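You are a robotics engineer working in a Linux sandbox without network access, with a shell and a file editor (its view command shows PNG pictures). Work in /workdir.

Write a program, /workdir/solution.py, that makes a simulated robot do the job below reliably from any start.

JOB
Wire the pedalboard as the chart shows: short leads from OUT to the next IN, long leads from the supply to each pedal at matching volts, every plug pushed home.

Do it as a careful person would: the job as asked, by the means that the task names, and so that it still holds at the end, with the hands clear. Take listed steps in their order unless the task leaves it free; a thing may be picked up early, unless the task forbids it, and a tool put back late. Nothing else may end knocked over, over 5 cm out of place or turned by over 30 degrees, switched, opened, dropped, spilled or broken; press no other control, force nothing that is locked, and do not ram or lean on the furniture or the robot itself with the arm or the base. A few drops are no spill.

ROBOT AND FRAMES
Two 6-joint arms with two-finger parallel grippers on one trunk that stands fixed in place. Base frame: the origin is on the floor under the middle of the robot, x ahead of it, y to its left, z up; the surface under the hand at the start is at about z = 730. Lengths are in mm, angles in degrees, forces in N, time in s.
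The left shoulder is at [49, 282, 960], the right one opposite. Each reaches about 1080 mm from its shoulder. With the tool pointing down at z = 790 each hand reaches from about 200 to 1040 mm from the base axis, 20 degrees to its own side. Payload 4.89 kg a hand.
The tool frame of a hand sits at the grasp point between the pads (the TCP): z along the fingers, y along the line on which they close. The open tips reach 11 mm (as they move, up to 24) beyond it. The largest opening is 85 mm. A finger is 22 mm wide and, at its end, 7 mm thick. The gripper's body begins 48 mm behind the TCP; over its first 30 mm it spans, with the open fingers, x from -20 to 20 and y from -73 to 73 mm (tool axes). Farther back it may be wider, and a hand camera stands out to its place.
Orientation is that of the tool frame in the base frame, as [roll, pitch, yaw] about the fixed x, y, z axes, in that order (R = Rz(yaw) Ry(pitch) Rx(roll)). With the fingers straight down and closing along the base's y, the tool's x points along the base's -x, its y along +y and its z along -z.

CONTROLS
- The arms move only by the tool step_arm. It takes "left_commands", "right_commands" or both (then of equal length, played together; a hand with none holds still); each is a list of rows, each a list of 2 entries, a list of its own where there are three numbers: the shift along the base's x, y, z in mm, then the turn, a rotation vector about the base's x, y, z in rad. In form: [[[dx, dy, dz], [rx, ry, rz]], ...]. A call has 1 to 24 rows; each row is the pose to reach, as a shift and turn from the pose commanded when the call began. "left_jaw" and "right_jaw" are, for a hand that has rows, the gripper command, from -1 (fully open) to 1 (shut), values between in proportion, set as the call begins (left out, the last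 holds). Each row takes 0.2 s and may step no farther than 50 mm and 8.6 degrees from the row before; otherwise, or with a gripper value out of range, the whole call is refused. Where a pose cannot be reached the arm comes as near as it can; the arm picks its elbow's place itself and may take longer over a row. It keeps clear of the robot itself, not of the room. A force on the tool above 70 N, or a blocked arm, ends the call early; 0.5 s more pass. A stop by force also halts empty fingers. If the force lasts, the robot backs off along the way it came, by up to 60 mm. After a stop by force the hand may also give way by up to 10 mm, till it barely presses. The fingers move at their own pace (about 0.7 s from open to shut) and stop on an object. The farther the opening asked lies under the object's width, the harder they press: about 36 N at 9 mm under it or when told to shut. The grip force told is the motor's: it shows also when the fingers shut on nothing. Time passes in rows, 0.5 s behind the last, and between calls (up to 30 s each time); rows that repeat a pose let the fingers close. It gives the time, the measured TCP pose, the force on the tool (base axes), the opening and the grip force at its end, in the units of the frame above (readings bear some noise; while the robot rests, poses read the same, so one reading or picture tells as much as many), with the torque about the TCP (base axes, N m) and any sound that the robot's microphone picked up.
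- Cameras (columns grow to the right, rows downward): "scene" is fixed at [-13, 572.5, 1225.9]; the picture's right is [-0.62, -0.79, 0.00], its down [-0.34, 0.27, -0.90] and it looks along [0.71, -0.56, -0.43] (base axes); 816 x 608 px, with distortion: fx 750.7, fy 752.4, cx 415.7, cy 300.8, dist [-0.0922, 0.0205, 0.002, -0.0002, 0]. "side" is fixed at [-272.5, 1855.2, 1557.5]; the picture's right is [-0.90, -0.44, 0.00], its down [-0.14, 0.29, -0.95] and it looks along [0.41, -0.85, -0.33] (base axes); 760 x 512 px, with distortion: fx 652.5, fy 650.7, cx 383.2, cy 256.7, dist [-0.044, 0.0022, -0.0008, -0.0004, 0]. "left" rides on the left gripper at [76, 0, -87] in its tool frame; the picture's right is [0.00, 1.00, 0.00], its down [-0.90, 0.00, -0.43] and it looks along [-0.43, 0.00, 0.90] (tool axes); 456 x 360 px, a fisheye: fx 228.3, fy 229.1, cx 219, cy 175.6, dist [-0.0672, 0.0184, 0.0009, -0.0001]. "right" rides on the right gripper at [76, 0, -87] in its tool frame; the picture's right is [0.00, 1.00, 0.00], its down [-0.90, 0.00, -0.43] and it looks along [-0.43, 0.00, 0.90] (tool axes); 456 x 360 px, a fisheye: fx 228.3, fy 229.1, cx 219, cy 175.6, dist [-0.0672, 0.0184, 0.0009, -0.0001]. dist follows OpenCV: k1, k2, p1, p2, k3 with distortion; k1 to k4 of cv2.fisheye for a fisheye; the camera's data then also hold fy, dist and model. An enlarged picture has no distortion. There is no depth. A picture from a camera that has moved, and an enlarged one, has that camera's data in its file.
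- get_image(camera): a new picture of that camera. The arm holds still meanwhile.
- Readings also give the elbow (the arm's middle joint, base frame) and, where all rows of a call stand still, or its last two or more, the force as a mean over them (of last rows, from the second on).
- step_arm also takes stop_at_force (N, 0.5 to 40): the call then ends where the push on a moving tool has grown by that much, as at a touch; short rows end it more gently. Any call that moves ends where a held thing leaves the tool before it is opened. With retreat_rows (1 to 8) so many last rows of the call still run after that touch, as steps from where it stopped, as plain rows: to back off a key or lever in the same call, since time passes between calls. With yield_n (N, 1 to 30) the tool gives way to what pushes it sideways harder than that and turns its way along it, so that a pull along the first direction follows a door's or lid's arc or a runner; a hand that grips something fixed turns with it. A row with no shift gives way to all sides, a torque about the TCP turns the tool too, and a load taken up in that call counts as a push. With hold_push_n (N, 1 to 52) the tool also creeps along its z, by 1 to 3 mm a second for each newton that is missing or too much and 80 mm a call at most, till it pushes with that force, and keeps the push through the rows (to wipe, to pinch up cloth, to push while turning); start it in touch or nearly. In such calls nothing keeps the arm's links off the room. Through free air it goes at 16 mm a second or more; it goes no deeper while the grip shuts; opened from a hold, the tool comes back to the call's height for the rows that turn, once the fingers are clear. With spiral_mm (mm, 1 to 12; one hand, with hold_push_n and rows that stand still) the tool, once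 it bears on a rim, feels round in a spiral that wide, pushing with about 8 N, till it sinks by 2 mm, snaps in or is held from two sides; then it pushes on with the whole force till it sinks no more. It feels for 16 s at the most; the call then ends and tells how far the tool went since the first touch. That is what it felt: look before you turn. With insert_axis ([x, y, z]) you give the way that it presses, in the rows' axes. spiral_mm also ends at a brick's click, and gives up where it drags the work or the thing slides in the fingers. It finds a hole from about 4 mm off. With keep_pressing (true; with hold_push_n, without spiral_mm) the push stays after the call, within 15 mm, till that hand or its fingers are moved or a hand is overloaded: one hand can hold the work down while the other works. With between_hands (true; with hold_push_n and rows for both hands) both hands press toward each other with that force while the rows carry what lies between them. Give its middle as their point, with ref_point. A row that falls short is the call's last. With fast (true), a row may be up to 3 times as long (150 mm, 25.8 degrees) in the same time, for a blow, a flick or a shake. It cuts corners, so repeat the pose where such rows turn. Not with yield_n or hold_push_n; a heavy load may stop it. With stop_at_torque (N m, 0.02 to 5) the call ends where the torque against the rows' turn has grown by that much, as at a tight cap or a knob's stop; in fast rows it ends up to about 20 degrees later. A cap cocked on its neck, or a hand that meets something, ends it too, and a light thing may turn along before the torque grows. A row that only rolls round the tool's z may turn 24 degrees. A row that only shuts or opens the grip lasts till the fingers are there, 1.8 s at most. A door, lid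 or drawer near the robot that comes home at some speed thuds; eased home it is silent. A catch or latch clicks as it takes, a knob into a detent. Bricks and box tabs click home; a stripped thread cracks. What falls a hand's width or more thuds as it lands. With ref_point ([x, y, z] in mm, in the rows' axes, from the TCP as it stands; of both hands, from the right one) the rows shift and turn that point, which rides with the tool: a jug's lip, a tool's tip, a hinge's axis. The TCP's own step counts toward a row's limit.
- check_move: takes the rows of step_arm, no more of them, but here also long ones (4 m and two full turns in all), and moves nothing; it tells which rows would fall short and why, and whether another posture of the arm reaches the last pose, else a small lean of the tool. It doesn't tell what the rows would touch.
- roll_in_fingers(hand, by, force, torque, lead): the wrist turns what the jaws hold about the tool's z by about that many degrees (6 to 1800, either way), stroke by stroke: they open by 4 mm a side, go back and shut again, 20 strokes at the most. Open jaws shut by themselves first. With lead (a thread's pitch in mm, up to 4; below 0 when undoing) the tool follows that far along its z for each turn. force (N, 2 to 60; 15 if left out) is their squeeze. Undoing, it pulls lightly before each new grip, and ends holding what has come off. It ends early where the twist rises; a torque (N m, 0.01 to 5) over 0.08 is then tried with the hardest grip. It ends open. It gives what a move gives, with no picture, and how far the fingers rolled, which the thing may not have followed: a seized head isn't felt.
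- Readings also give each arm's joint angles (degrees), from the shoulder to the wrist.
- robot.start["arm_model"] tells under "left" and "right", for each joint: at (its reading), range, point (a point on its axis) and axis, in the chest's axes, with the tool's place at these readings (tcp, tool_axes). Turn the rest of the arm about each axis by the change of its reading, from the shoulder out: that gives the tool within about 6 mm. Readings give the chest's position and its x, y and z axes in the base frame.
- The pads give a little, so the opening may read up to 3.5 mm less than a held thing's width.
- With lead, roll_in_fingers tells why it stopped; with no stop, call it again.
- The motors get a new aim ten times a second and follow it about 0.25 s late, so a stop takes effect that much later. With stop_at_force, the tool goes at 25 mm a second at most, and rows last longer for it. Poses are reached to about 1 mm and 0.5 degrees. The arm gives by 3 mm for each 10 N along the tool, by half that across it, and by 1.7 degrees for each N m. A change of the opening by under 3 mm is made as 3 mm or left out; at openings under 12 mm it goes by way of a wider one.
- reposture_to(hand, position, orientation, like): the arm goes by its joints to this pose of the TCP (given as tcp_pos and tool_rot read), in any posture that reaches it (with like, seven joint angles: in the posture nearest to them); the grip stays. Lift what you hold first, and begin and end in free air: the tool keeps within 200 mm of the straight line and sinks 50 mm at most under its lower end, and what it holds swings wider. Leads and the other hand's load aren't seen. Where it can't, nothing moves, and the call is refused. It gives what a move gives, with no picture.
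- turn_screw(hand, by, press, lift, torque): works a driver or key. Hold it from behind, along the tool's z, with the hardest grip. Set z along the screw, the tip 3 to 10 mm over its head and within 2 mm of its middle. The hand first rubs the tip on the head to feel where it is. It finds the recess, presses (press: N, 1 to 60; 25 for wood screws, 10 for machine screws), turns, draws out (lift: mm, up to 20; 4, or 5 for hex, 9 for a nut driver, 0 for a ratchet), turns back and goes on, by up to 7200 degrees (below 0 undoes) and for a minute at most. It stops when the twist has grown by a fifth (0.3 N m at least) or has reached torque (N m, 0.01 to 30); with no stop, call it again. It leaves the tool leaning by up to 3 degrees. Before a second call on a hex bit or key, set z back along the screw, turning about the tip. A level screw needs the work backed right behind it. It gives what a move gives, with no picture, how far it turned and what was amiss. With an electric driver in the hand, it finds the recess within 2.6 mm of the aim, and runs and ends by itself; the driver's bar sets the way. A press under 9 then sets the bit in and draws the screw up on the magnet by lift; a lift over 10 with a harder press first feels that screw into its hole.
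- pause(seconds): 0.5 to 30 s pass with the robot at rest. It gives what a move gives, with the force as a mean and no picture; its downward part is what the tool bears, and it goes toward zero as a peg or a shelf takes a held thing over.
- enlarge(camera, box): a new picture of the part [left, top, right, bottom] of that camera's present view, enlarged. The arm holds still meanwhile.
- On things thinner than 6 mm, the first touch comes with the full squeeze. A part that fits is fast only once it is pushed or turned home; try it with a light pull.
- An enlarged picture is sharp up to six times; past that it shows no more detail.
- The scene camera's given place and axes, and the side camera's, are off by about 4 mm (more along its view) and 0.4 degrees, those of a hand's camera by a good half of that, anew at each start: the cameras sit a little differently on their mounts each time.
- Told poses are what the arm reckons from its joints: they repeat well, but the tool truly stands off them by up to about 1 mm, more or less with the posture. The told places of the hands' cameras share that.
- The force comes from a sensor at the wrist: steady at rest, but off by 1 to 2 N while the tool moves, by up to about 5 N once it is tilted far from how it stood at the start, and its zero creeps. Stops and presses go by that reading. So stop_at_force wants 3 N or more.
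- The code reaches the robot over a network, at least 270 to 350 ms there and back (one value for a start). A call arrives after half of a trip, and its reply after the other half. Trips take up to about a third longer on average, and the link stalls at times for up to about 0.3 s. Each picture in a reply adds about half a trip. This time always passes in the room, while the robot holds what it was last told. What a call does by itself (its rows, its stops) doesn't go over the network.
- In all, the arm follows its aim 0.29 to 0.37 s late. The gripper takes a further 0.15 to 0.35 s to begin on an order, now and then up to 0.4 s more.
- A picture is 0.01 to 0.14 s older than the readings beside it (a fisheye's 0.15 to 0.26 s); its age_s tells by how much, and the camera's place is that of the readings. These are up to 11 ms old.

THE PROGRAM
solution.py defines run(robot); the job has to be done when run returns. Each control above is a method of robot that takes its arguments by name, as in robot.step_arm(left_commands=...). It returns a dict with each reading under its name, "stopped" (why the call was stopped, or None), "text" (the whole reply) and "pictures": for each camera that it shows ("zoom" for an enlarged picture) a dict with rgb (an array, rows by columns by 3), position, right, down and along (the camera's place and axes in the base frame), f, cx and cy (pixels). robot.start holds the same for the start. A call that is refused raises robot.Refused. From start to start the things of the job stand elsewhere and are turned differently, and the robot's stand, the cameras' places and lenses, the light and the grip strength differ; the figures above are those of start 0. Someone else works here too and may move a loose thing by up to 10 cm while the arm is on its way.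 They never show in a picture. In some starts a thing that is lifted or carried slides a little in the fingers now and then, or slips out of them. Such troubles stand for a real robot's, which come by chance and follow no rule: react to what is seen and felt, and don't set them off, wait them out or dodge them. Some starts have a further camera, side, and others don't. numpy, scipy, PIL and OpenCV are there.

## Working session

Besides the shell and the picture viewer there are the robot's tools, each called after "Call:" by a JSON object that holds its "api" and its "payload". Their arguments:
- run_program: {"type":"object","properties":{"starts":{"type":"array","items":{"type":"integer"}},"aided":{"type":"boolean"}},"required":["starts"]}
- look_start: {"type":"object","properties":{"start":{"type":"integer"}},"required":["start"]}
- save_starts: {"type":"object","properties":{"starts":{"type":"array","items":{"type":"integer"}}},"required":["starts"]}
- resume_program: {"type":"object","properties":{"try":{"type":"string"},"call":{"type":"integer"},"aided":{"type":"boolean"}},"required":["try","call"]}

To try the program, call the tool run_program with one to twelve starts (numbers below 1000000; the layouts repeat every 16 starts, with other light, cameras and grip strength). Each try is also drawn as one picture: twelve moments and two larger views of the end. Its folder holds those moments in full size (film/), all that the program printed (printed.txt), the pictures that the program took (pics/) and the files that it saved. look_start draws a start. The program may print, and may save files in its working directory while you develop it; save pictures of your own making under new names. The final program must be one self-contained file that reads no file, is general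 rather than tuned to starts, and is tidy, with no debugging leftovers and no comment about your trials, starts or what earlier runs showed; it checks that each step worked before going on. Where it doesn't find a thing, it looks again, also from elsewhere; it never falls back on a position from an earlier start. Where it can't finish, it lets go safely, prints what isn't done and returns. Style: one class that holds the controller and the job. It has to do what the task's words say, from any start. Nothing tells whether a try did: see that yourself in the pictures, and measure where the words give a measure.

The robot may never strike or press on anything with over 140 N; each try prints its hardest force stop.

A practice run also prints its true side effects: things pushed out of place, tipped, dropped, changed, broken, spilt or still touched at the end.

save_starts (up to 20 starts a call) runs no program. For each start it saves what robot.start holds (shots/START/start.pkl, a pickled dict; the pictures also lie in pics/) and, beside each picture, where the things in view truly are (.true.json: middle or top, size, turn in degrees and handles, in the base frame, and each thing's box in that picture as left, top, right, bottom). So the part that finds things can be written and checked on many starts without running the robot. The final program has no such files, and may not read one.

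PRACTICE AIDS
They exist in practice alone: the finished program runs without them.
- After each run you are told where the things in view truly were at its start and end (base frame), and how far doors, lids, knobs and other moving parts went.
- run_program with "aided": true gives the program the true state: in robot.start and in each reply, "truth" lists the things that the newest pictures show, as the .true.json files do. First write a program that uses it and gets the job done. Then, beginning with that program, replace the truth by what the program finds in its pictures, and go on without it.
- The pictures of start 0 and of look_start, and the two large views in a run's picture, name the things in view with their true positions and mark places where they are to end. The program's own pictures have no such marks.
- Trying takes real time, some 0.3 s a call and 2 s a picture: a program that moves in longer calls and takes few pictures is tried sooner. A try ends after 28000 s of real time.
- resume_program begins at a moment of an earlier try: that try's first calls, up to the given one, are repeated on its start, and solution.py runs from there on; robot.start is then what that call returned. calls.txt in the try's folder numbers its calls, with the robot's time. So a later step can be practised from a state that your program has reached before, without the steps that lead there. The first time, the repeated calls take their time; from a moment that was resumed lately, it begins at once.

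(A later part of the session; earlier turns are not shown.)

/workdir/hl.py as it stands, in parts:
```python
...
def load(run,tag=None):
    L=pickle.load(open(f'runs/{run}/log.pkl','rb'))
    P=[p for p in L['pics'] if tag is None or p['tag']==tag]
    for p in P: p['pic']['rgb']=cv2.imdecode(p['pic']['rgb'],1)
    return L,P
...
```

View /workdir/v/insp_a.png

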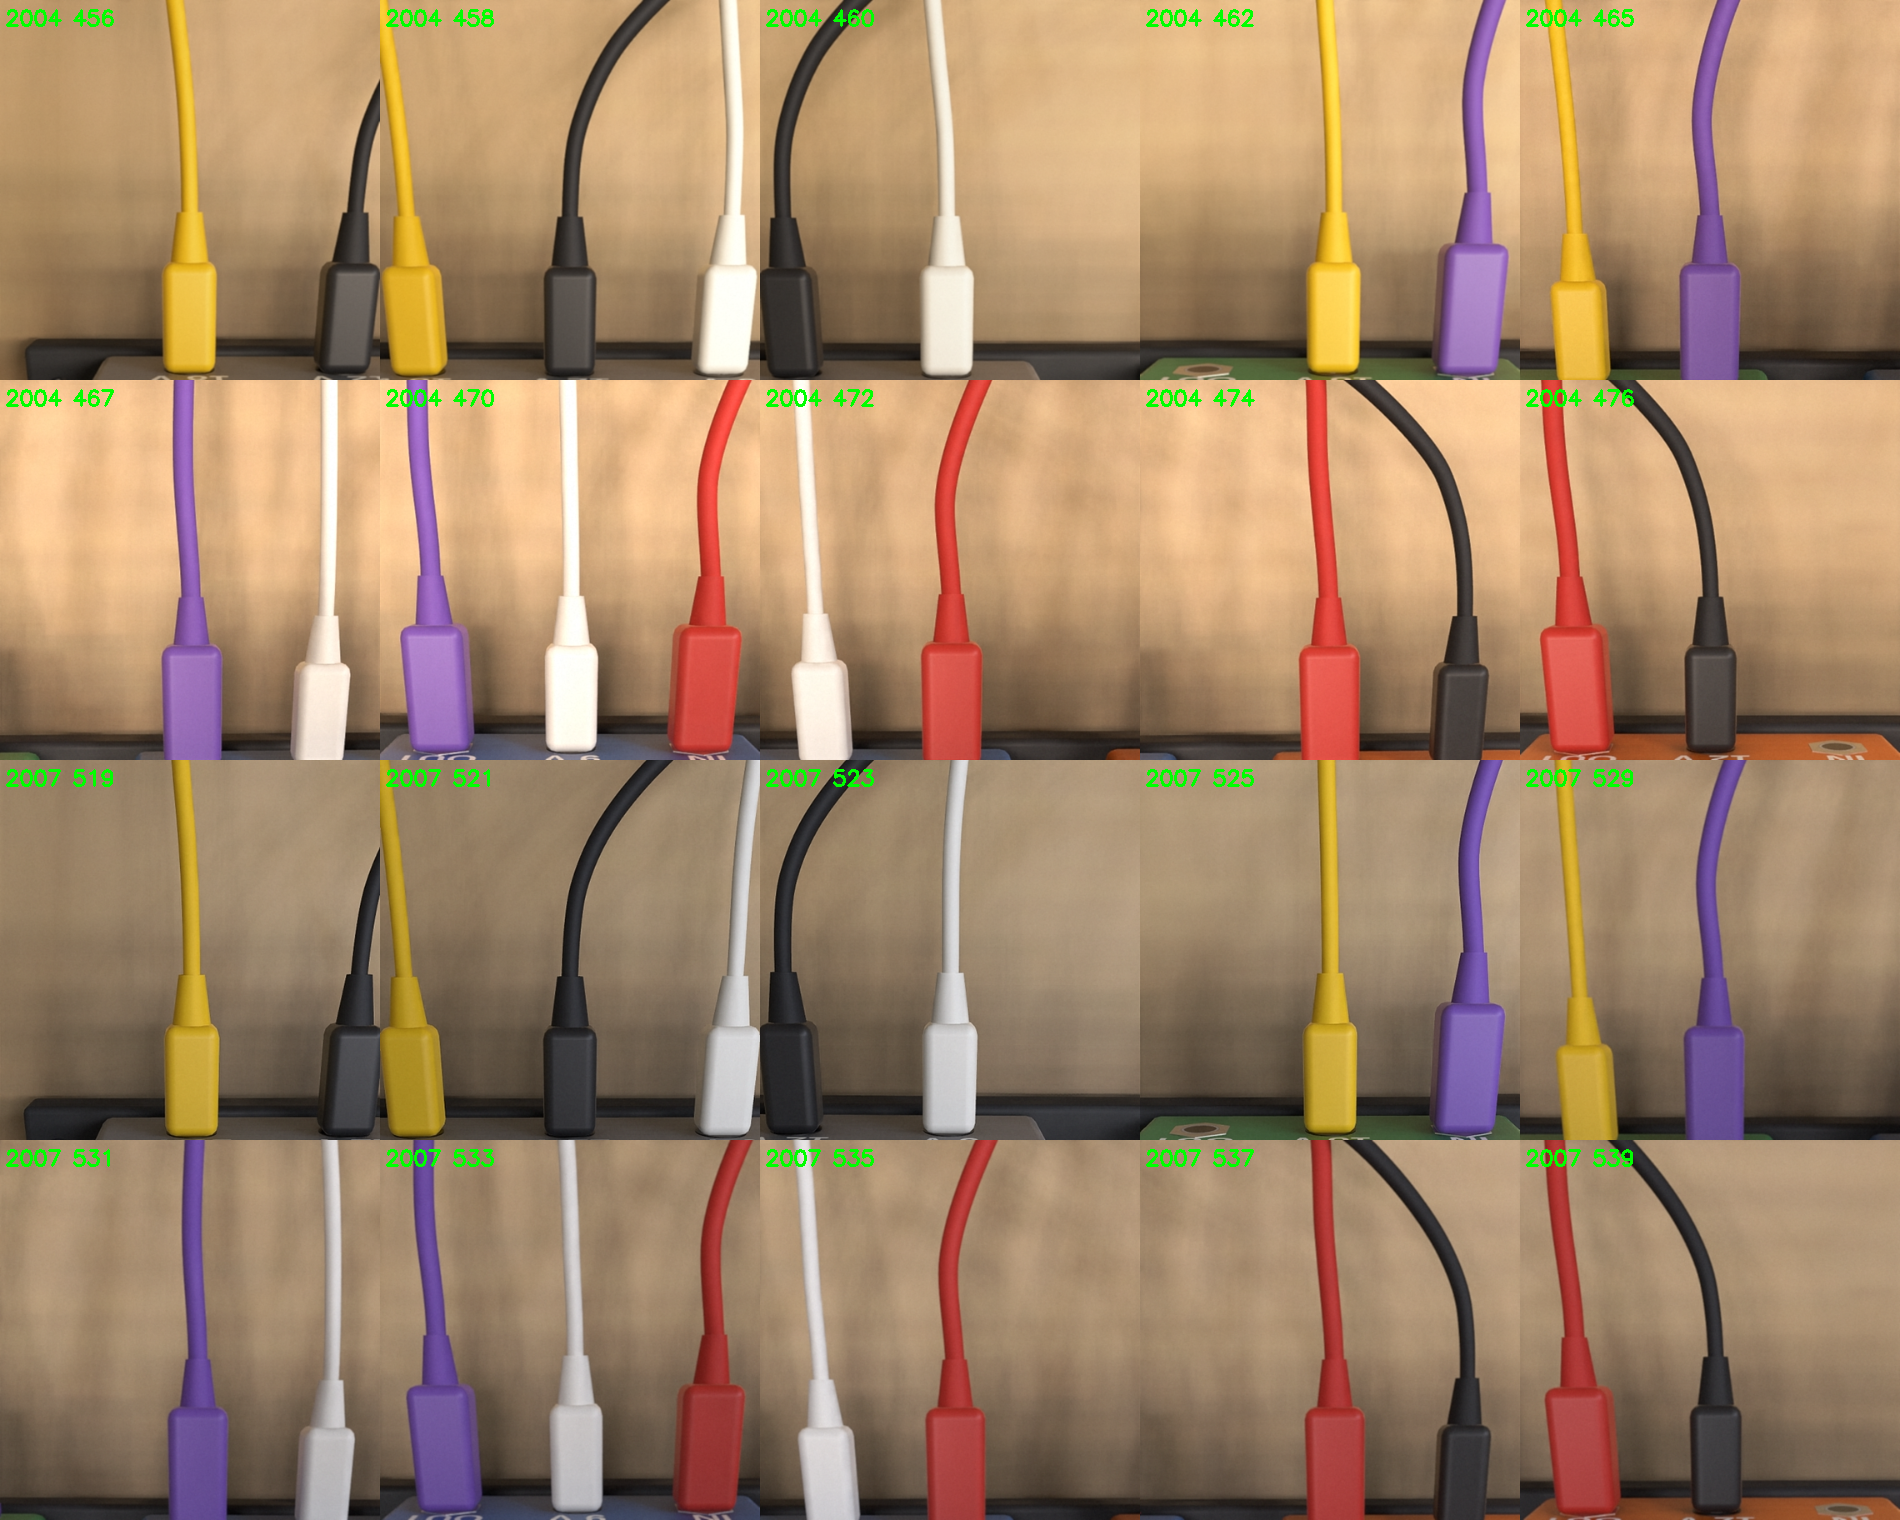

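Call:
{"api": "run_program", "payload": {"starts": [2012,2013,2014,2015,73105,418226,590343,251868,864509,137774,902351,665530], "aided": false}}

```text
start 2012: the program ran to its end; ended at 944 s after 468 calls; force stops 0; side effects: none; picture: runs/024_start2012/film.png
truly, at the start (base frame, mm): red patch lead middle [701.0, 233.0, 733.0]; red patch plug middle [691.0, 351.0, 737.0], turned 100.0 degrees; red patch plug middle [711.0, 116.0, 737.0], turned 99.0 degrees; purple patch lead middle [678.0, -158.0, 735.0]; purple patch plug middle [699.0, -42.0, 737.0], turned 80.0 degrees; purple patch plug middle [657.0, -274.0, 737.0], turned 81.0 degrees; black power lead middle [665.0, 24.0, 732.0]; black power plug middle [636.0, 268.0, 736.0], turned 67.0 degrees; black power plug middle [694.0, -220.0, 736.0], turned -174.0 degrees; white power lead middle [580.0, 116.0, 732.0]; white power plug middle [574.0, 359.0, 736.0], turned 91.0 degrees; white power plug middle [586.0, -127.0, 736.0], turned 82.0 degrees; yellow power lead middle [580.0, 45.0, 733.0]; yellow power plug middle [596.0, 290.0, 736.0], turned -2.0 degrees; yellow power plug middle [557.0, -199.0, 736.0], turned 115.0 degrees; wiring chart middle [951.0, 20.0, 863.0], turned -90.0 degrees
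truly, at the end (base frame, mm): red patch lead middle [649.0, 153.0, 759.0]; red patch plug middle [720.0, 181.0, 771.0], turned -143.0 degrees; red patch plug middle [720.0, 123.0, 771.0], turned 15.0 degrees; purple patch lead middle [649.0, 34.0, 760.0]; purple patch plug middle [720.0, 61.0, 771.0], turned -153.0 degrees; purple patch plug middle [720.0, 3.0, 771.0], turned 22.0 degrees; black power lead middle [589.0, -112.0, 747.0]; black power plug middle [712.0, -28.0, 771.0], turned -160.0 degrees; black power plug middle [712.0, -198.0, 771.0], turned 2.0 degrees; white power lead middle [623.0, 25.0, 750.0]; white power plug middle [711.0, 92.0, 770.0], turned 173.0 degrees; white power plug middle [712.0, -126.0, 771.0], turned 10.0 degrees; yellow power lead middle [630.0, 26.0, 755.0]; yellow power plug middle [712.0, 212.0, 771.0], turned -172.0 degrees; yellow power plug middle [712.0, -162.0, 771.0], turned -14.0 degrees

start 2013: the program ran to its end; ended at 1134 s after 529 calls; force stops 0; side effects: none; picture: runs/024_start2013/film.png
truly, at the start (base frame, mm): red patch lead middle [687.0, 141.0, 733.0]; red patch plug middle [676.0, 259.0, 737.0], turned 173.0 degrees; red patch plug middle [698.0, 24.0, 740.0], turned -2.0 degrees; purple patch lead middle [657.0, -75.0, 733.0]; purple patch plug middle [631.0, 40.0, 737.0], turned 108.0 degrees; purple patch plug middle [684.0, -190.0, 737.0], turned 110.0 degrees; black power lead middle [684.0, -64.0, 732.0]; black power plug middle [622.0, 173.0, 736.0], turned 104.0 degrees; black power plug middle [749.0, -301.0, 736.0], turned 104.0 degrees; white power lead middle [710.0, -72.0, 733.0]; white power plug middle [693.0, 173.0, 738.0], turned 2.0 degrees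; white power plug middle [700.0, -315.0, 736.0], turned 128.0 degrees; yellow power lead middle [556.0, 52.0, 732.0]; yellow power plug middle [562.0, 298.0, 736.0], turned 88.0 degrees; yellow power plug middle [550.0, -193.0, 736.0], turned 107.0 degrees
truly, at the end (base frame, mm): red patch lead middle [648.0, 153.0, 761.0]; red patch plug middle [720.0, 181.0, 771.0], turned -169.0 degrees; red patch plug middle [720.0, 123.0, 771.0], turned 7.0 degrees; purple patch lead middle [648.0, 34.0, 761.0]; purple patch plug middle [720.0, 61.0, 771.0], turned -125.0 degrees; purple patch plug middle [720.0, 3.0, 771.0], turned -15.0 degrees; black power lead middle [630.0, 24.0, 759.0]; black power plug middle [712.0, 212.0, 770.0], turned -175.0 degrees; black power plug middle [712.0, -162.0, 771.0], turned 7.0 degrees; white power lead middle [594.0, -14.0, 746.0]; white power plug middle [712.0, 92.0, 771.0], turned 175.0 degrees; white power plug middle [712.0, -126.0, 771.0], turned 14.0 degrees; yellow power lead middle [598.0, -88.0, 748.0]; yellow power plug middle [712.0, -28.0, 771.0], turned 160.0 degrees; yellow power plug middle [712.0, -198.0, 771.0], turned 13.0 degrees

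start 2014: the program ran to its end; ended at 1115 s after 516 calls; force stops 0; side effects: none; picture: runs/024_start2014/film.png
truly, at the start (base frame, mm): red patch lead middle [677.0, 227.0, 733.0]; red patch plug middle [671.0, 345.0, 737.0], turned 98.0 degrees; red patch plug middle [683.0, 109.0, 737.0], turned 97.0 degrees; purple patch lead middle [694.0, -129.0, 733.0]; purple patch plug middle [685.0, -12.0, 737.0], turned 99.0 degrees; purple patch plug middle [702.0, -247.0, 737.0], turned 101.0 degrees; black power lead middle [633.0, 119.0, 733.0]; black power plug middle [571.0, 357.0, 736.0], turned 16.0 degrees; black power plug middle [701.0, -117.0, 738.0], turned -163.0 degrees; white power lead middle [623.0, -91.0, 732.0]; white power plug middle [635.0, 152.0, 736.0], turned 84.0 degrees; white power plug middle [607.0, -331.0, 736.0], turned 63.0 degrees; yellow power lead middle [577.0, -26.0, 733.0]; yellow power plug middle [512.0, 211.0, 736.0], turned -12.0 degrees; yellow power plug middle [646.0, -261.0, 736.0], turned 116.0 degrees; wiring chart middle [958.0, 87.0, 863.0], turned -90.0 degrees
truly, at the end (base frame, mm): red patch lead middle [649.0, 153.0, 760.0]; red patch plug middle [720.0, 181.0, 771.0], turned 116.0 degrees; red patch plug middle [720.0, 123.0, 771.0], turned -128.0 degrees; purple patch lead middle [649.0, 35.0, 761.0]; purple patch plug middle [720.0, 61.0, 771.0], turned 82.0 degrees; purple patch plug middle [720.0, 3.0, 771.0], turned 20.0 degrees; black power lead middle [594.0, -24.0, 747.0]; black power plug middle [712.0, 92.0, 771.0], turned 75.0 degrees; black power plug middle [712.0, -126.0, 770.0], turned 6.0 degrees; white power lead middle [598.0, -83.0, 749.0]; white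 power plug middle [712.0, -28.0, 771.0], turned 84.0 degrees; white power plug middle [712.0, -198.0, 771.0], turned -58.0 degrees; yellow power lead middle [632.0, 20.0, 759.0]; yellow power plug middle [712.0, 212.0, 771.0], turned 170.0 degrees; yellow power plug middle [712.0, -162.0, 771.0], turned -8.0 degrees
truly, parts that move: mailer right inner wall turns from 90 (shut) to 0 (open) degrees: -0 at the start, -0 to -0 on the way, -0 at the end

start 2015: the program ran to its end; ended at 943 s after 455 calls; force stops 0; side effects: none; picture: runs/024_start2015/film.png
truly, at the start (base frame, mm): red patch lead middle [679.0, 306.0, 733.0]; red patch plug middle [726.0, 414.0, 737.0], turned 73.0 degrees; red patch plug middle [635.0, 196.0, 737.0], turned 73.0 degrees; purple patch lead middle [604.0, -113.0, 735.0]; purple patch plug middle [565.0, -2.0, 737.0], turned 111.0 degrees; purple patch plug middle [629.0, -228.0, 737.0], turned 103.0 degrees; black power lead middle [601.0, 32.0, 732.0]; black power plug middle [632.0, 275.0, 736.0], turned 74.0 degrees; black power plug middle [574.0, -212.0, 736.0], turned -87.0 degrees; white power lead middle [635.0, 118.0, 732.0]; white power plug middle [610.0, 362.0, 736.0], turned 97.0 degrees; white power plug middle [661.0, -127.0, 736.0], turned 90.0 degrees; yellow power lead middle [513.0, -105.0, 732.0]; yellow power plug middle [478.0, 138.0, 736.0], turned 97.0 degrees; yellow power plug middle [548.0, -348.0, 736.0], turned 116.0 degrees; wiring chart middle [901.0, 20.0, 863.0], turned -90.0 degrees
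truly, at the end (base frame, mm): red patch lead middle [598.0, 153.0, 761.0]; red patch plug middle [670.0, 181.0, 771.0], turned -163.0 degrees; red patch plug middle [670.0, 123.0, 771.0], turned 163.0 degrees; purple patch lead middle [598.0, 34.0, 762.0]; purple patch plug middle [670.0, 61.0, 771.0], turned -145.0 degrees; purple patch plug middle [670.0, 3.0, 771.0], turned -7.0 degrees; black power lead middle [540.0, -101.0, 746.0]; black power plug middle [662.0, -28.0, 771.0], turned 176.0 degrees; black power plug middle [662.0, -198.0, 771.0], turned 19.0 degrees; white power lead middle [544.0, -10.0, 745.0]; white power plug middle [662.0, 92.0, 770.0], turned 179.0 degrees; white power plug middle [662.0, -126.0, 771.0], turned -5.0 degrees; yellow power lead middle [582.0, 22.0, 756.0]; yellow power plug middle [662.0, 212.0, 770.0], turned 177.0 degrees; yellow power plug middle [662.0, -162.0, 771.0], turned -5.0 degrees
truly, parts that move: mailer right inner wall turns from 90 (shut) to 0 (open) degrees: -0 at the start, -0 to -0 on the way, -0 at the end

start 73105: the program ran to its end; ended at 960 s after 471 calls; force stops 0; side effects: none; picture: runs/024_start73105/film.png
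truly, at the start (base frame, mm): red patch lead middle [666.0, 234.0, 733.0]; red patch plug middle [680.0, 351.0, 737.0], turned 89.0 degrees; red patch plug middle [653.0, 117.0, 737.0], turned 88.0 degrees; purple patch lead middle [666.0, -191.0, 733.0]; purple patch plug middle [645.0, -75.0, 737.0], turned 105.0 degrees; purple patch plug middle [686.0, -307.0, 737.0], turned 106.0 degrees; black power lead middle [578.0, -57.0, 732.0]; black power plug middle [551.0, 187.0, 736.0], turned 97.0 degrees; black power plug middle [606.0, -301.0, 736.0], turned 86.0 degrees; white power lead middle [555.0, 53.0, 732.0]; white power plug middle [557.0, 299.0, 736.0], turned 31.0 degrees; white power plug middle [552.0, -193.0, 736.0], turned 86.0 degrees; yellow power lead middle [531.0, -123.0, 732.0]; yellow power plug middle [501.0, 120.0, 736.0], turned 99.0 degrees; yellow power plug middle [560.0, -367.0, 736.0], turned 109.0 degrees; wiring chart middle [903.0, 81.0, 863.0], turned -89.0 degrees
truly, at the end (base frame, mm): red patch lead middle [599.0, 153.0, 760.0]; red patch plug middle [670.0, 181.0, 771.0], turned -129.0 degrees; red patch plug middle [670.0, 123.0, 771.0], turned -16.0 degrees; purple patch lead middle [598.0, 34.0, 762.0]; purple patch plug middle [670.0, 61.0, 771.0], turned 165.0 degrees; purple patch plug middle [670.0, 3.0, 771.0], turned 9.0 degrees; black power lead middle [575.0, 2.0, 750.0]; black power plug middle [662.0, 92.0, 771.0], turned 61.0 degrees; black power plug middle [662.0, -126.0, 771.0], turned -35.0 degrees; white power lead middle [541.0, -101.0, 746.0]; white power plug middle [662.0, -28.0, 771.0], turned 113.0 degrees; white power plug middle [662.0, -198.0, 771.0], turned 104.0 degrees; yellow power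 lead middle [579.0, 22.0, 756.0]; yellow power plug middle [662.0, 212.0, 771.0], turned 93.0 degrees; yellow power plug middle [662.0, -162.0, 771.0], turned 43.0 degrees

start 418226: the program ran to its end; ended at 1004 s after 490 calls; force stops 0; side effects: none; picture: runs/024_start418226/film.png
truly, at the start (base frame, mm): red patch lead middle [672.0, 205.0, 735.0]; red patch plug middle [710.0, 317.0, 737.0], turned 59.0 degrees; red patch plug middle [629.0, 95.0, 737.0], turned 67.0 degrees; purple patch lead middle [672.0, -173.0, 733.0]; purple patch plug middle [667.0, -55.0, 737.0], turned 97.0 degrees; purple patch plug middle [676.0, -291.0, 737.0], turned 99.0 degrees; black power lead middle [634.0, -69.0, 733.0]; black power plug middle [689.0, 170.0, 736.0], turned 80.0 degrees; black power plug middle [576.0, -306.0, 736.0], turned 17.0 degrees; white power lead middle [657.0, 145.0, 734.0]; white power plug middle [606.0, 385.0, 736.0], turned 99.0 degrees; white power plug middle [708.0, -95.0, 736.0], turned 109.0 degrees; yellow power lead middle [612.0, -22.0, 733.0]; yellow power plug middle [606.0, 223.0, 736.0], turned -84.0 degrees; yellow power plug middle [614.0, -268.0, 736.0], turned 94.0 degrees; wiring chart middle [951.0, 20.0, 863.0], turned -90.0 degrees
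truly, at the end (base frame, mm): red patch lead middle [649.0, 155.0, 761.0]; red patch plug middle [720.0, 181.0, 771.0], turned 142.0 degrees; red patch plug middle [720.0, 123.0, 771.0], turned -30.0 degrees; purple patch lead middle [649.0, 35.0, 761.0]; purple patch plug middle [720.0, 61.0, 771.0], turned 92.0 degrees; purple patch plug middle [720.0, 3.0, 771.0], turned 118.0 degrees; black power lead middle [597.0, -86.0, 746.0]; black power plug middle [711.0, -28.0, 770.0], turned -174.0 degrees; black power plug middle [712.0, -198.0, 771.0], turned -2.0 degrees; white power lead middle [603.0, 5.0, 749.0]; white power plug middle [712.0, 92.0, 771.0], turned 0.0 degrees; white power plug middle [712.0, -126.0, 771.0], turned -136.0 degrees; yellow power lead middle [631.0, 19.0, 759.0]; yellow power plug middle [712.0, 212.0, 771.0], turned 175.0 degrees; yellow power plug middle [711.0, -162.0, 770.0], turned -4.0 degrees

start 590343: the program ran to its end; ended at 989 s after 468 calls; force stops 0; side effects: none; picture: runs/024_start590343/film.png
truly, at the start (base frame, mm): red patch lead middle [690.0, 227.0, 734.0]; red patch plug middle [726.0, 340.0, 737.0], turned 67.0 degrees; red patch plug middle [650.0, 116.0, 737.0], turned 70.0 degrees; purple patch lead middle [696.0, -181.0, 735.0]; purple patch plug middle [654.0, -71.0, 737.0], turned 111.0 degrees; purple patch plug middle [733.0, -293.0, 737.0], turned 124.0 degrees; black power lead middle [696.0, -44.0, 732.0]; black power plug middle [715.0, 200.0, 736.0], turned 78.0 degrees; black power plug middle [675.0, -288.0, 736.0], turned 89.0 degrees; white power lead middle [676.0, 151.0, 733.0]; white power plug middle [651.0, 394.0, 736.0], turned 74.0 degrees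; white power plug middle [713.0, -91.0, 736.0], turned 103.0 degrees; yellow power lead middle [512.0, -61.0, 732.0]; yellow power plug middle [554.0, 181.0, 736.0], turned 79.0 degrees; yellow power plug middle [470.0, -303.0, 736.0], turned 98.0 degrees; wiring chart middle [951.0, 20.0, 863.0], turned -90.0 degrees
truly, at the end (base frame, mm): red patch lead middle [648.0, 153.0, 761.0]; red patch plug middle [720.0, 181.0, 771.0], turned 143.0 degrees; red patch plug middle [720.0, 123.0, 771.0], turned 0.0 degrees; purple patch lead middle [648.0, 34.0, 761.0]; purple patch plug middle [720.0, 61.0, 771.0], turned -116.0 degrees; purple patch plug middle [720.0, 3.0, 771.0], turned 22.0 degrees; black power lead middle [633.0, 22.0, 755.0]; black power plug middle [712.0, 212.0, 771.0], turned -91.0 degrees; black power plug middle [712.0, -162.0, 771.0], turned -30.0 degrees; white power lead middle [600.0, 3.0, 746.0]; white power plug middle [712.0, 92.0, 770.0], turned -175.0 degrees; white power plug middle [712.0, -126.0, 771.0], turned -6.0 degrees; yellow power lead middle [595.0, -95.0, 745.0]; yellow power plug middle [712.0, -28.0, 771.0], turned 159.0 degrees; yellow power plug middle [711.0, -198.0, 770.0], turned -4.0 degrees

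start 251868: the program ran to its end; ended at 914 s after 432 calls; force stops 0; side effects: none; picture: runs/024_start251868/film.png
truly, at the start (base frame, mm): red patch lead middle [701.0, 233.0, 733.0]; red patch plug middle [691.0, 351.0, 737.0], turned 100.0 degrees; red patch plug middle [711.0, 116.0, 737.0], turned 99.0 degrees; purple patch lead middle [678.0, -158.0, 735.0]; purple patch plug middle [699.0, -42.0, 737.0], turned 80.0 degrees; purple patch plug middle [657.0, -274.0, 737.0], turned 81.0 degrees; black power lead middle [665.0, 24.0, 732.0]; black power plug middle [636.0, 268.0, 736.0], turned 67.0 degrees; black power plug middle [694.0, -220.0, 736.0], turned -174.0 degrees; white power lead middle [580.0, 116.0, 732.0]; white power plug middle [574.0, 359.0, 736.0], turned 91.0 degrees; white power plug middle [586.0, -127.0, 736.0], turned 82.0 degrees; yellow power lead middle [580.0, 45.0, 733.0]; yellow power plug middle [596.0, 290.0, 736.0], turned -2.0 degrees; yellow power plug middle [557.0, -199.0, 736.0], turned 115.0 degrees
truly, at the end (base frame, mm): red patch lead middle [649.0, 153.0, 759.0]; red patch plug middle [720.0, 181.0, 771.0], turned 173.0 degrees; red patch plug middle [720.0, 123.0, 771.0], turned -29.0 degrees; purple patch lead middle [649.0, 34.0, 760.0]; purple patch plug middle [720.0, 61.0, 771.0], turned 79.0 degrees; purple patch plug middle [720.0, 3.0, 771.0], turned 16.0 degrees; black power lead middle [619.0, -70.0, 762.0]; black power plug middle [712.0, -28.0, 771.0], turned -90.0 degrees; black power plug middle [712.0, -198.0, 771.0], turned 125.0 degrees; white power lead middle [629.0, 31.0, 758.0]; white power plug middle [712.0, 92.0, 771.0], turned 30.0 degrees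; white power plug middle [712.0, -126.0, 771.0], turned -40.0 degrees; yellow power lead middle [628.0, 26.0, 756.0]; yellow power plug middle [712.0, 212.0, 771.0], turned -90.0 degrees; yellow power plug middle [712.0, -162.0, 771.0], turned -23.0 degrees

start 864509: the program ran to its end; ended at 987 s after 468 calls; force stops 0; side effects: none; picture: runs/024_start864509/film.png
truly, at the start (base frame, mm): red patch lead middle [687.0, 141.0, 733.0]; red patch plug middle [676.0, 259.0, 737.0], turned 173.0 degrees; red patch plug middle [698.0, 24.0, 740.0], turned -2.0 degrees; purple patch lead middle [657.0, -75.0, 733.0]; purple patch plug middle [631.0, 40.0, 737.0], turned 108.0 degrees; purple patch plug middle [684.0, -190.0, 737.0], turned 110.0 degrees; black power lead middle [684.0, -64.0, 732.0]; black power plug middle [622.0, 173.0, 736.0], turned 104.0 degrees; black power plug middle [749.0, -301.0, 736.0], turned 104.0 degrees; white power lead middle [710.0, -72.0, 733.0]; white power plug middle [693.0, 173.0, 738.0], turned 2.0 degrees; white power plug middle [700.0, -315.0, 736.0], turned 128.0 degrees; yellow power lead middle [556.0, 52.0, 732.0]; yellow power plug middle [562.0, 298.0, 736.0], turned 88.0 degrees; yellow power plug middle [550.0, -193.0, 736.0], turned 107.0 degrees
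truly, at the end (base frame, mm): red patch lead middle [648.0, 154.0, 761.0]; red patch plug middle [720.0, 181.0, 771.0], turned 119.0 degrees; red patch plug middle [720.0, 123.0, 771.0], turned -8.0 degrees; purple patch lead middle [648.0, 34.0, 761.0]; purple patch plug middle [720.0, 61.0, 771.0], turned 171.0 degrees; purple patch plug middle [720.0, 3.0, 771.0], turned 5.0 degrees; black power lead middle [630.0, 24.0, 760.0]; black power plug middle [712.0, 212.0, 771.0], turned -130.0 degrees; black power plug middle [712.0, -162.0, 771.0], turned 14.0 degrees; white power lead middle [593.0, -19.0, 747.0]; white power plug middle [712.0, 92.0, 771.0], turned 175.0 degrees; white power plug middle [712.0, -126.0, 771.0], turned 8.0 degrees; yellow power lead middle [597.0, -91.0, 748.0]; yellow power plug middle [712.0, -28.0, 771.0], turned 175.0 degrees; yellow power plug middle [712.0, -198.0, 771.0], turned 15.0 degrees

start 137774: the program ran to its end; ended at 977 s after 465 calls; force stops 0; side effects: none; picture: runs/024_start137774/film.png
truly, at the start (base frame, mm): red patch lead middle [677.0, 227.0, 733.0]; red patch plug middle [671.0, 345.0, 737.0], turned 98.0 degrees; red patch plug middle [683.0, 109.0, 737.0], turned 97.0 degrees; purple patch lead middle [694.0, -129.0, 733.0]; purple patch plug middle [685.0, -12.0, 737.0], turned 99.0 degrees; purple patch plug middle [702.0, -247.0, 737.0], turned 101.0 degrees; black power lead middle [633.0, 119.0, 733.0]; black power plug middle [571.0, 357.0, 736.0], turned 16.0 degrees; black power plug middle [701.0, -117.0, 738.0], turned -163.0 degrees; white power lead middle [623.0, -91.0, 732.0]; white power plug middle [635.0, 152.0, 736.0], turned 84.0 degrees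; white power plug middle [607.0, -331.0, 736.0], turned 63.0 degrees; yellow power lead middle [577.0, -26.0, 733.0]; yellow power plug middle [512.0, 211.0, 736.0], turned -12.0 degrees; yellow power plug middle [646.0, -261.0, 736.0], turned 116.0 degrees; wiring chart middle [958.0, 87.0, 863.0], turned -90.0 degrees
truly, at the end (base frame, mm): red patch lead middle [649.0, 154.0, 760.0]; red patch plug middle [720.0, 181.0, 771.0], turned -158.0 degrees; red patch plug middle [720.0, 123.0, 771.0], turned -14.0 degrees; purple patch lead middle [648.0, 34.0, 761.0]; purple patch plug middle [720.0, 61.0, 771.0], turned 121.0 degrees; purple patch plug middle [720.0, 3.0, 771.0], turned 15.0 degrees; black power lead middle [632.0, 24.0, 754.0]; black power plug middle [712.0, 212.0, 771.0], turned -139.0 degrees; black power plug middle [712.0, -162.0, 771.0], turned -31.0 degrees; white power lead middle [596.0, -91.0, 747.0]; white power plug middle [712.0, -28.0, 771.0], turned 30.0 degrees; white power plug middle [712.0, -198.0, 771.0], turned 55.0 degrees; yellow power lead middle [598.0, -33.0, 747.0]; yellow power plug middle [712.0, 92.0, 771.0], turned -142.0 degrees; yellow power plug middle [712.0, -126.0, 771.0], turned -50.0 degrees

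start 902351: the program ran to its end; ended at 954 s after 455 calls; force stops 0; side effects: none; picture: runs/024_start902351/film.png
truly, at the start (base frame, mm): red patch lead middle [679.0, 306.0, 733.0]; red patch plug middle [726.0, 414.0, 737.0], turned 73.0 degrees; red patch plug middle [635.0, 196.0, 737.0], turned 73.0 degrees; purple patch lead middle [604.0, -113.0, 735.0]; purple patch plug middle [565.0, -2.0, 737.0], turned 111.0 degrees; purple patch plug middle [629.0, -228.0, 737.0], turned 103.0 degrees; black power lead middle [601.0, 32.0, 732.0]; black power plug middle [632.0, 275.0, 736.0], turned 74.0 degrees; black power plug middle [574.0, -212.0, 736.0], turned -87.0 degrees; white power lead middle [635.0, 118.0, 732.0]; white power plug middle [610.0, 362.0, 736.0], turned 97.0 degrees; white power plug middle [661.0, -127.0, 736.0], turned 90.0 degrees; yellow power lead middle [513.0, -105.0, 732.0]; yellow power plug middle [478.0, 138.0, 736.0], turned 97.0 degrees; yellow power plug middle [548.0, -348.0, 736.0], turned 116.0 degrees; wiring chart middle [901.0, 20.0, 863.0], turned -90.0 degrees
truly, at the end (base frame, mm): red patch lead middle [598.0, 155.0, 761.0]; red patch plug middle [670.0, 181.0, 771.0], turned 106.0 degrees; red patch plug middle [670.0, 123.0, 771.0], turned 27.0 degrees; purple patch lead middle [598.0, 34.0, 761.0]; purple patch plug middle [670.0, 61.0, 771.0], turned 168.0 degrees; purple patch plug middle [670.0, 3.0, 771.0], turned 14.0 degrees; black power lead middle [582.0, 29.0, 759.0]; black power plug middle [662.0, 212.0, 771.0], turned 170.0 degrees; black power plug middle [662.0, -162.0, 771.0], turned 13.0 degrees; white power lead middle [553.0, 10.0, 746.0]; white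 power plug middle [662.0, 92.0, 771.0], turned 160.0 degrees; white power plug middle [662.0, -126.0, 771.0], turned -50.0 degrees; yellow power lead middle [549.0, -95.0, 747.0]; yellow power plug middle [662.0, -28.0, 771.0], turned 167.0 degrees; yellow power plug middle [662.0, -198.0, 771.0], turned 2.0 degrees
truly, parts that move: mailer right inner wall turns from 90 (shut) to 0 (open) degrees: -0 at the start, -0 to -0 on the way, -0 at the end

start 665530: the program ran to its end; ended at 923 s after 439 calls; force stops 0; side effects: none; picture: runs/024_start665530/film.png
truly, at the start (base frame, mm): red patch lead middle [685.0, 84.0, 733.0]; red patch plug middle [670.0, 201.0, 737.0], turned 102.0 degrees; red patch plug middle [704.0, -32.0, 737.0], turned 102.0 degrees; purple patch lead middle [671.0, -119.0, 733.0]; purple patch plug middle [655.0, -2.0, 737.0], turned 103.0 degrees; purple patch plug middle [687.0, -236.0, 737.0], turned 104.0 degrees; black power lead middle [621.0, -108.0, 732.0]; black power plug middle [625.0, 137.0, 736.0], turned 86.0 degrees; black power plug middle [616.0, -354.0, 736.0], turned 83.0 degrees; white power lead middle [667.0, 106.0, 732.0]; white power plug middle [636.0, 349.0, 736.0], turned 101.0 degrees; white power plug middle [706.0, -134.0, 736.0], turned 87.0 degrees; yellow power lead middle [574.0, 10.0, 732.0]; yellow power plug middle [558.0, 256.0, 736.0], turned 93.0 degrees; yellow power plug middle [590.0, -235.0, 736.0], turned 112.0 degrees
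truly, at the end (base frame, mm): red patch lead middle [649.0, 154.0, 760.0]; red patch plug middle [720.0, 181.0, 771.0], turned -5.0 degrees; red patch plug middle [720.0, 123.0, 771.0], turned -5.0 degrees; purple patch lead middle [648.0, 33.0, 762.0]; purple patch plug middle [720.0, 61.0, 771.0], turned -176.0 degrees; purple patch plug middle [720.0, 3.0, 771.0], turned 22.0 degrees; black power lead middle [602.0, -88.0, 746.0]; black power plug middle [712.0, -28.0, 771.0], turned 153.0 degrees; black power plug middle [711.0, -198.0, 770.0], turned 1.0 degrees; white power lead middle [599.0, 4.0, 746.0]; white power plug middle [712.0, 92.0, 771.0], turned 64.0 degrees; white power plug middle [712.0, -126.0, 771.0], turned -10.0 degrees; yellow power lead middle [630.0, 23.0, 759.0]; yellow power plug middle [712.0, 212.0, 771.0], turned -128.0 degrees; yellow power plug middle [711.0, -162.0, 770.0], turned 6.0 degrees
```

```bash
cd /workdir; for d in runs/024_*; do [ -s $d/printed.txt ] && { echo $d; cat $d/printed.txt; }; done; cat runs/024_start2012/pics/$(ls runs/024_start2012/pics | grep json | tail -1); echo; python3 - <<'E'
import glob,cv2,json,numpy as np,collections
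# classify the zooms by camera height
for d in sorted(glob.glob('runs/02[34]_*')):
    fs=sorted(glob.glob(d+'/pics/*_zoom.json'),key=lambda f:int(f.split('/')[-1].split('_')[0]))
    z=[json.load(open(f)) for f in fs]
    zs=[round(j['position'][2]) for j in z]
    print(d[5:], len(fs), sorted(collections.Counter([int(round(v/10)*10) for v in zs]).items()))
E
```

```text
{"position": [688.6, 210.4, 934.9], "right": [-0.001, 1.0, 0.0075], "down": [0.9021, -0.0023, 0.4315], "along": [0.4315, 0.0072, -0.9021], "f": 814.8, "cx": 241.6, "cy": 632.0, "age_s": 0.153}
023_start2000 127 [(900, 23), (910, 15), (930, 1), (940, 22), (960, 6), (1040, 4), (1090, 56)]
023_start2001 165 [(900, 26), (910, 18), (930, 1), (940, 30), (960, 6), (1040, 16), (1090, 68)]
023_start2002 143 [(900, 26), (910, 12), (930, 3), (940, 24), (960, 6), (1090, 72)]
023_start2003 120 [(900, 35), (910, 2), (930, 4), (940, 17), (960, 6), (1090, 56)]
023_start2004 126 [(900, 29), (910, 9), (930, 1), (940, 21), (960, 6), (1090, 60)]
023_start2005 127 [(900, 33), (910, 4), (930, 2), (940, 22), (960, 6), (1090, 60)]
023_start2006 126 [(900, 30), (910, 8), (930, 2), (940, 20), (960, 6), (1090, 60)]
023_start2007 144 [(900, 33), (910, 8), (930, 3), (940, 22), (960, 6), (1090, 72)]
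023_start2008 116 [(900, 28), (910, 10), (930, 4), (940, 16), (960, 6), (1090, 52)]
023_start2009 112 [(900, 37), (910, 1), (930, 4), (940, 16), (960, 6), (1090, 48)]
023_start2010 127 [(900, 32), (910, 6), (930, 5), (940, 18), (960, 6), (1090, 60)]
023_start2011 131 [(900, 33), (910, 5), (930, 4), (940, 19), (960, 6), (1090, 64)]
024_start137774 136 [(900, 34), (910, 4), (930, 7), (940, 17), (960, 6), (1080, 2), (1090, 66)]
024_start2012 139 [(900, 31), (910, 7), (930, 1), (940, 26), (960, 6), (1090, 68)]
024_start2013 153 [(900, 31), (910, 7), (930, 5), (940, 24), (960, 6), (1040, 8), (1090, 72)]
024_start2014 148 [(900, 31), (910, 7), (930, 5), (940, 23), (960, 6), (1090, 76)]
024_start2015 137 [(900, 35), (910, 3), (930, 5), (940, 20), (960, 6), (1090, 68)]
024_start251868 128 [(900, 25), (910, 13), (930, 1), (940, 23), (960, 6), (1090, 60)]
024_start418226 143 [(900, 27), (910, 11), (930, 6), (940, 21), (960, 6), (1090, 72)]
024_start590343 139 [(900, 32), (910, 6), (930, 3), (940, 20), (960, 6), (1090, 72)]
024_start665530 131 [(900, 22), (910, 16), (930, 1), (940, 22), (960, 6), (1090, 64)]
024_start73105 141 [(900, 37), (910, 1), (930, 8), (940, 17), (960, 6), (1040, 4), (1090, 68)]
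024_start864509 140 [(900, 27), (910, 11), (930, 2), (940, 22), (960, 6), (1090, 72)]
024_start902351 136 [(900, 32), (910, 6), (930, 5), (940, 19), (960, 6), (1090, 68)]
```

```bash
cd /workdir && python3 - <<'E'
import glob,cv2,numpy as np
rows=[]
for s in (2012,418226,590343,665530,251868):
    fs=sorted(glob.glob(f'runs/024_start{s}/pics/*_zoom.png'),key=lambda f:int(f.split('/')[-1].split('_')[0]))[-10:]
    ims=[]
    for f in fs:
        im=cv2.imread(f); h,w=im.shape[:2]
        im=cv2.resize(im[int(h*.42):,int(w*.32):int(w*.68)],(190,306),interpolation=cv2.INTER_AREA)
        cv2.putText(im,f'{s}',(5,18),0,0.55,(0,255,0),2); ims.append(im)
    rows.append(np.hstack(ims))
cv2.imwrite('v/insp_c.png',np.vstack(rows))
E
```

```text
(no output)
```

View /workdir/v/insp_c.png

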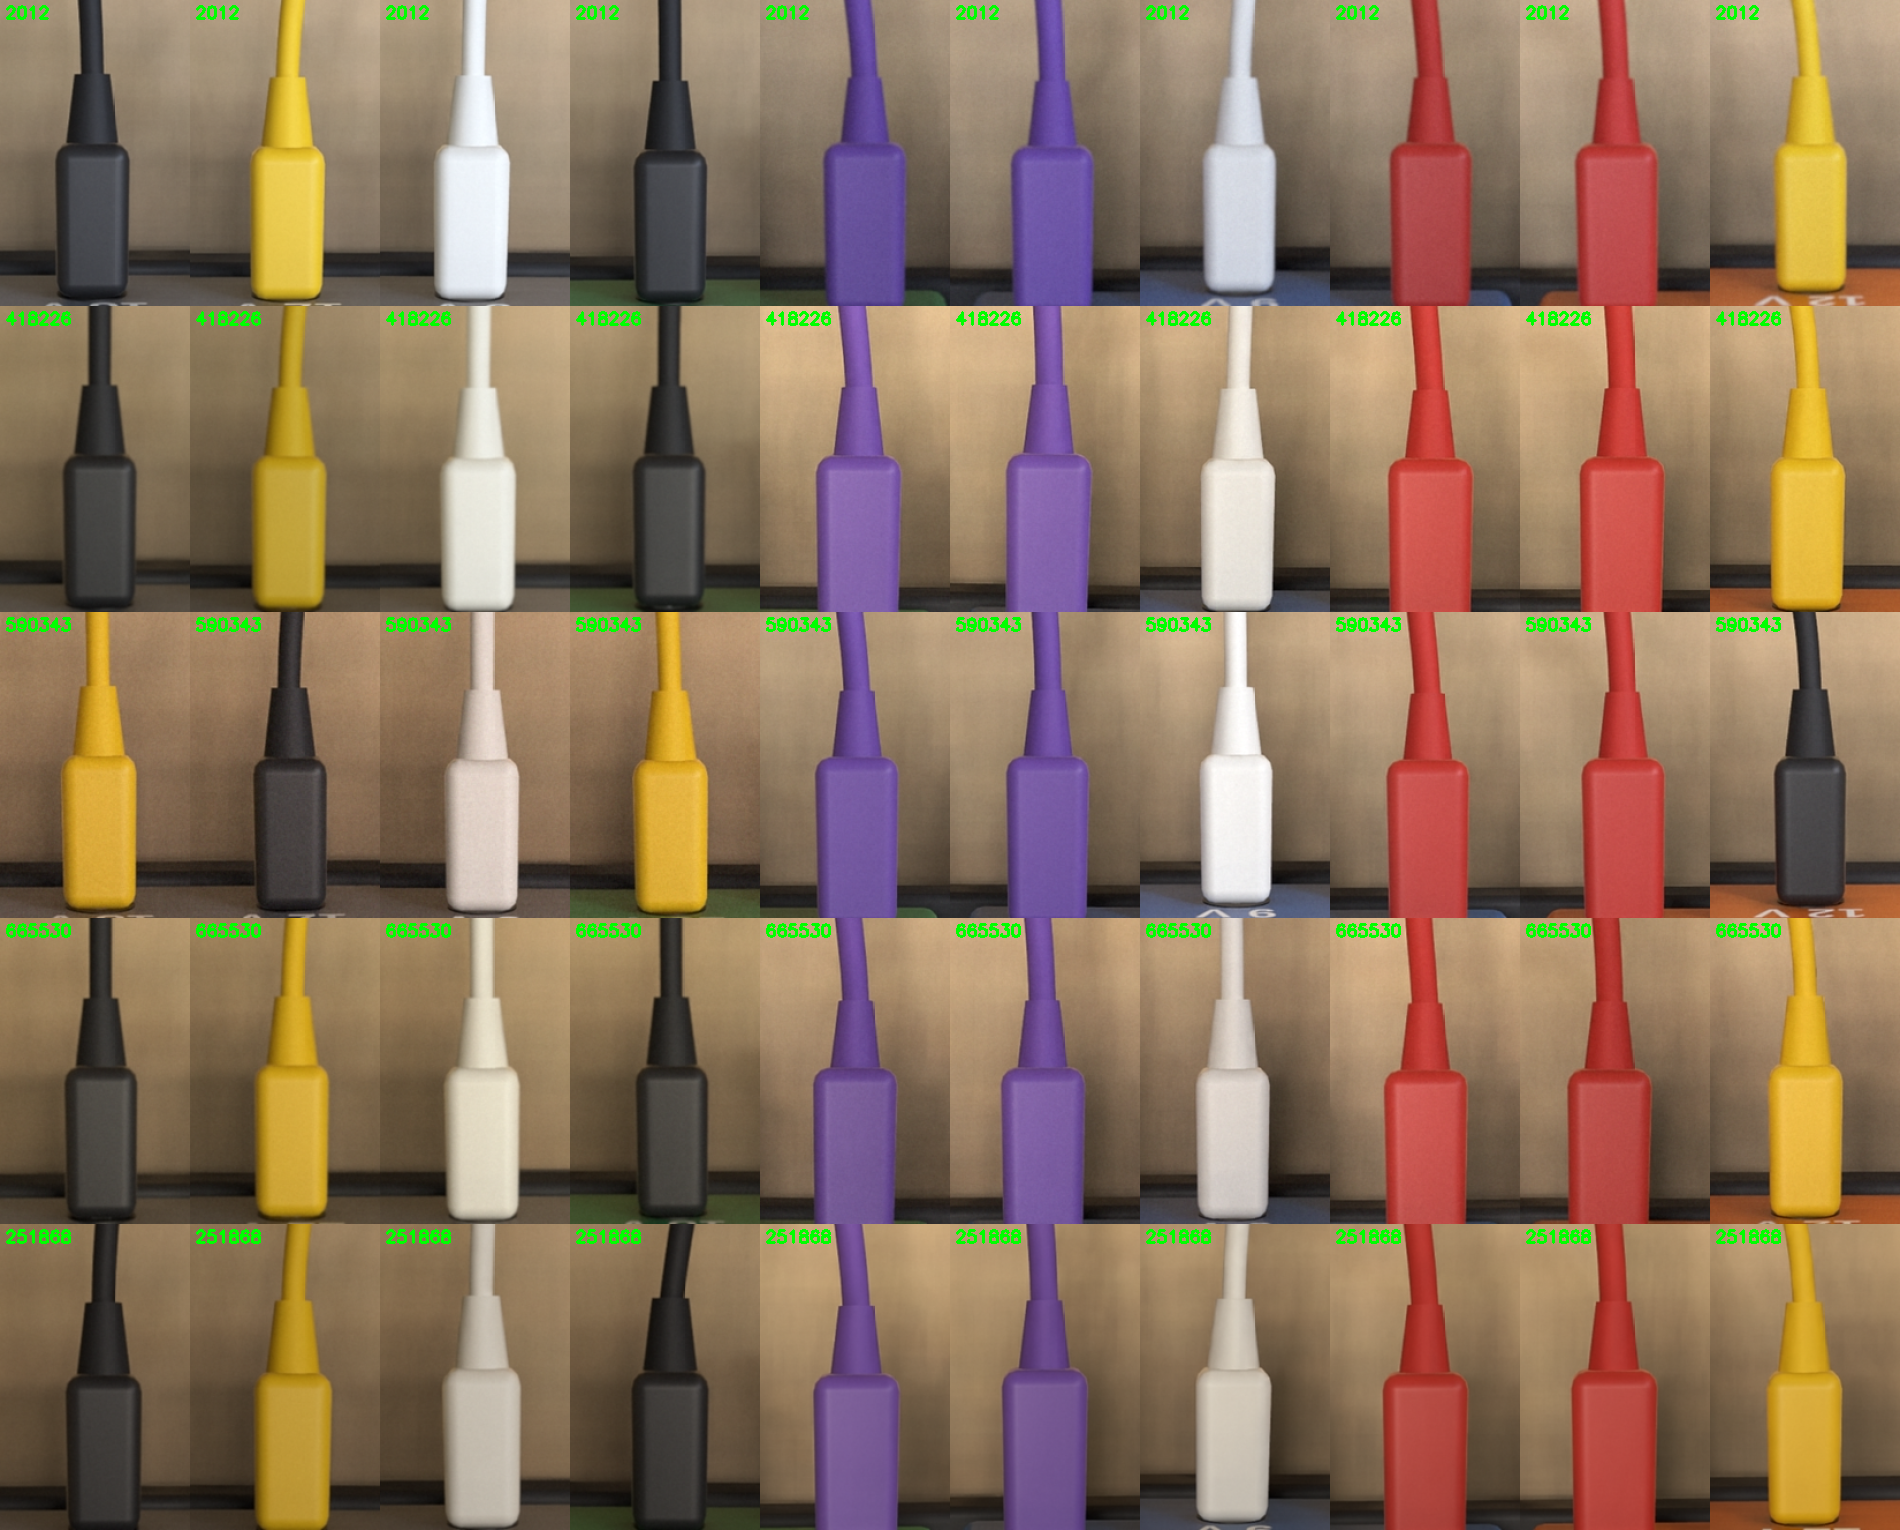

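```bash
cd /workdir && python3 - <<'E'
import glob,cv2,json,numpy as np
rows=[]
for s in (2001,2007):
    fs=sorted(glob.glob(f'runs/023_start{s}/pics/*_zoom.json'),key=lambda f:int(f.split('/')[-1].split('_')[0]))
    sel=[f for f in fs if 895<json.load(open(f))['position'][2]<915][8:]
    print(s,[f.split('/')[-1][:3] for f in sel])
    sel=sel[::3]
    ims=[]
    for f in sel:
        im=cv2.resize(cv2.imread(f[:-4]+'png'),(315,315),interpolation=cv2.INTER_AREA); cv2.putText(im,f'{s} '+f.split('/')[-1][:3],(5,20),0,0.6,(0,255,0),2); ims.append(im)
    ims+=[ims[0]*0]*(12-len(ims))
    rows+= [np.hstack(ims[:6]),np.hstack(ims[6:12])]
cv2.imwrite('v/pres.png',np.vstack(rows))
E
```

```text
2001 ['132', '135', '137', '165', '167', '170', '182', '184', '186', '219', '221', '223', '268', '270', '272', '298', '300', '302', '328', '330', '332', '369', '371', '374', '418', '420', '422', '451', '453', '455', '494', '496', '498', '526', '528', '530']
2007 ['190', '192', '194', '222', '224', '226', '257', '259', '261', '287', '289', '291', '317', '319', '321', '347', '349', '351', '377', '379', '381', '407', '409', '411', '439', '442', '444', '472', '474', '476', '505', '507', '509']
```

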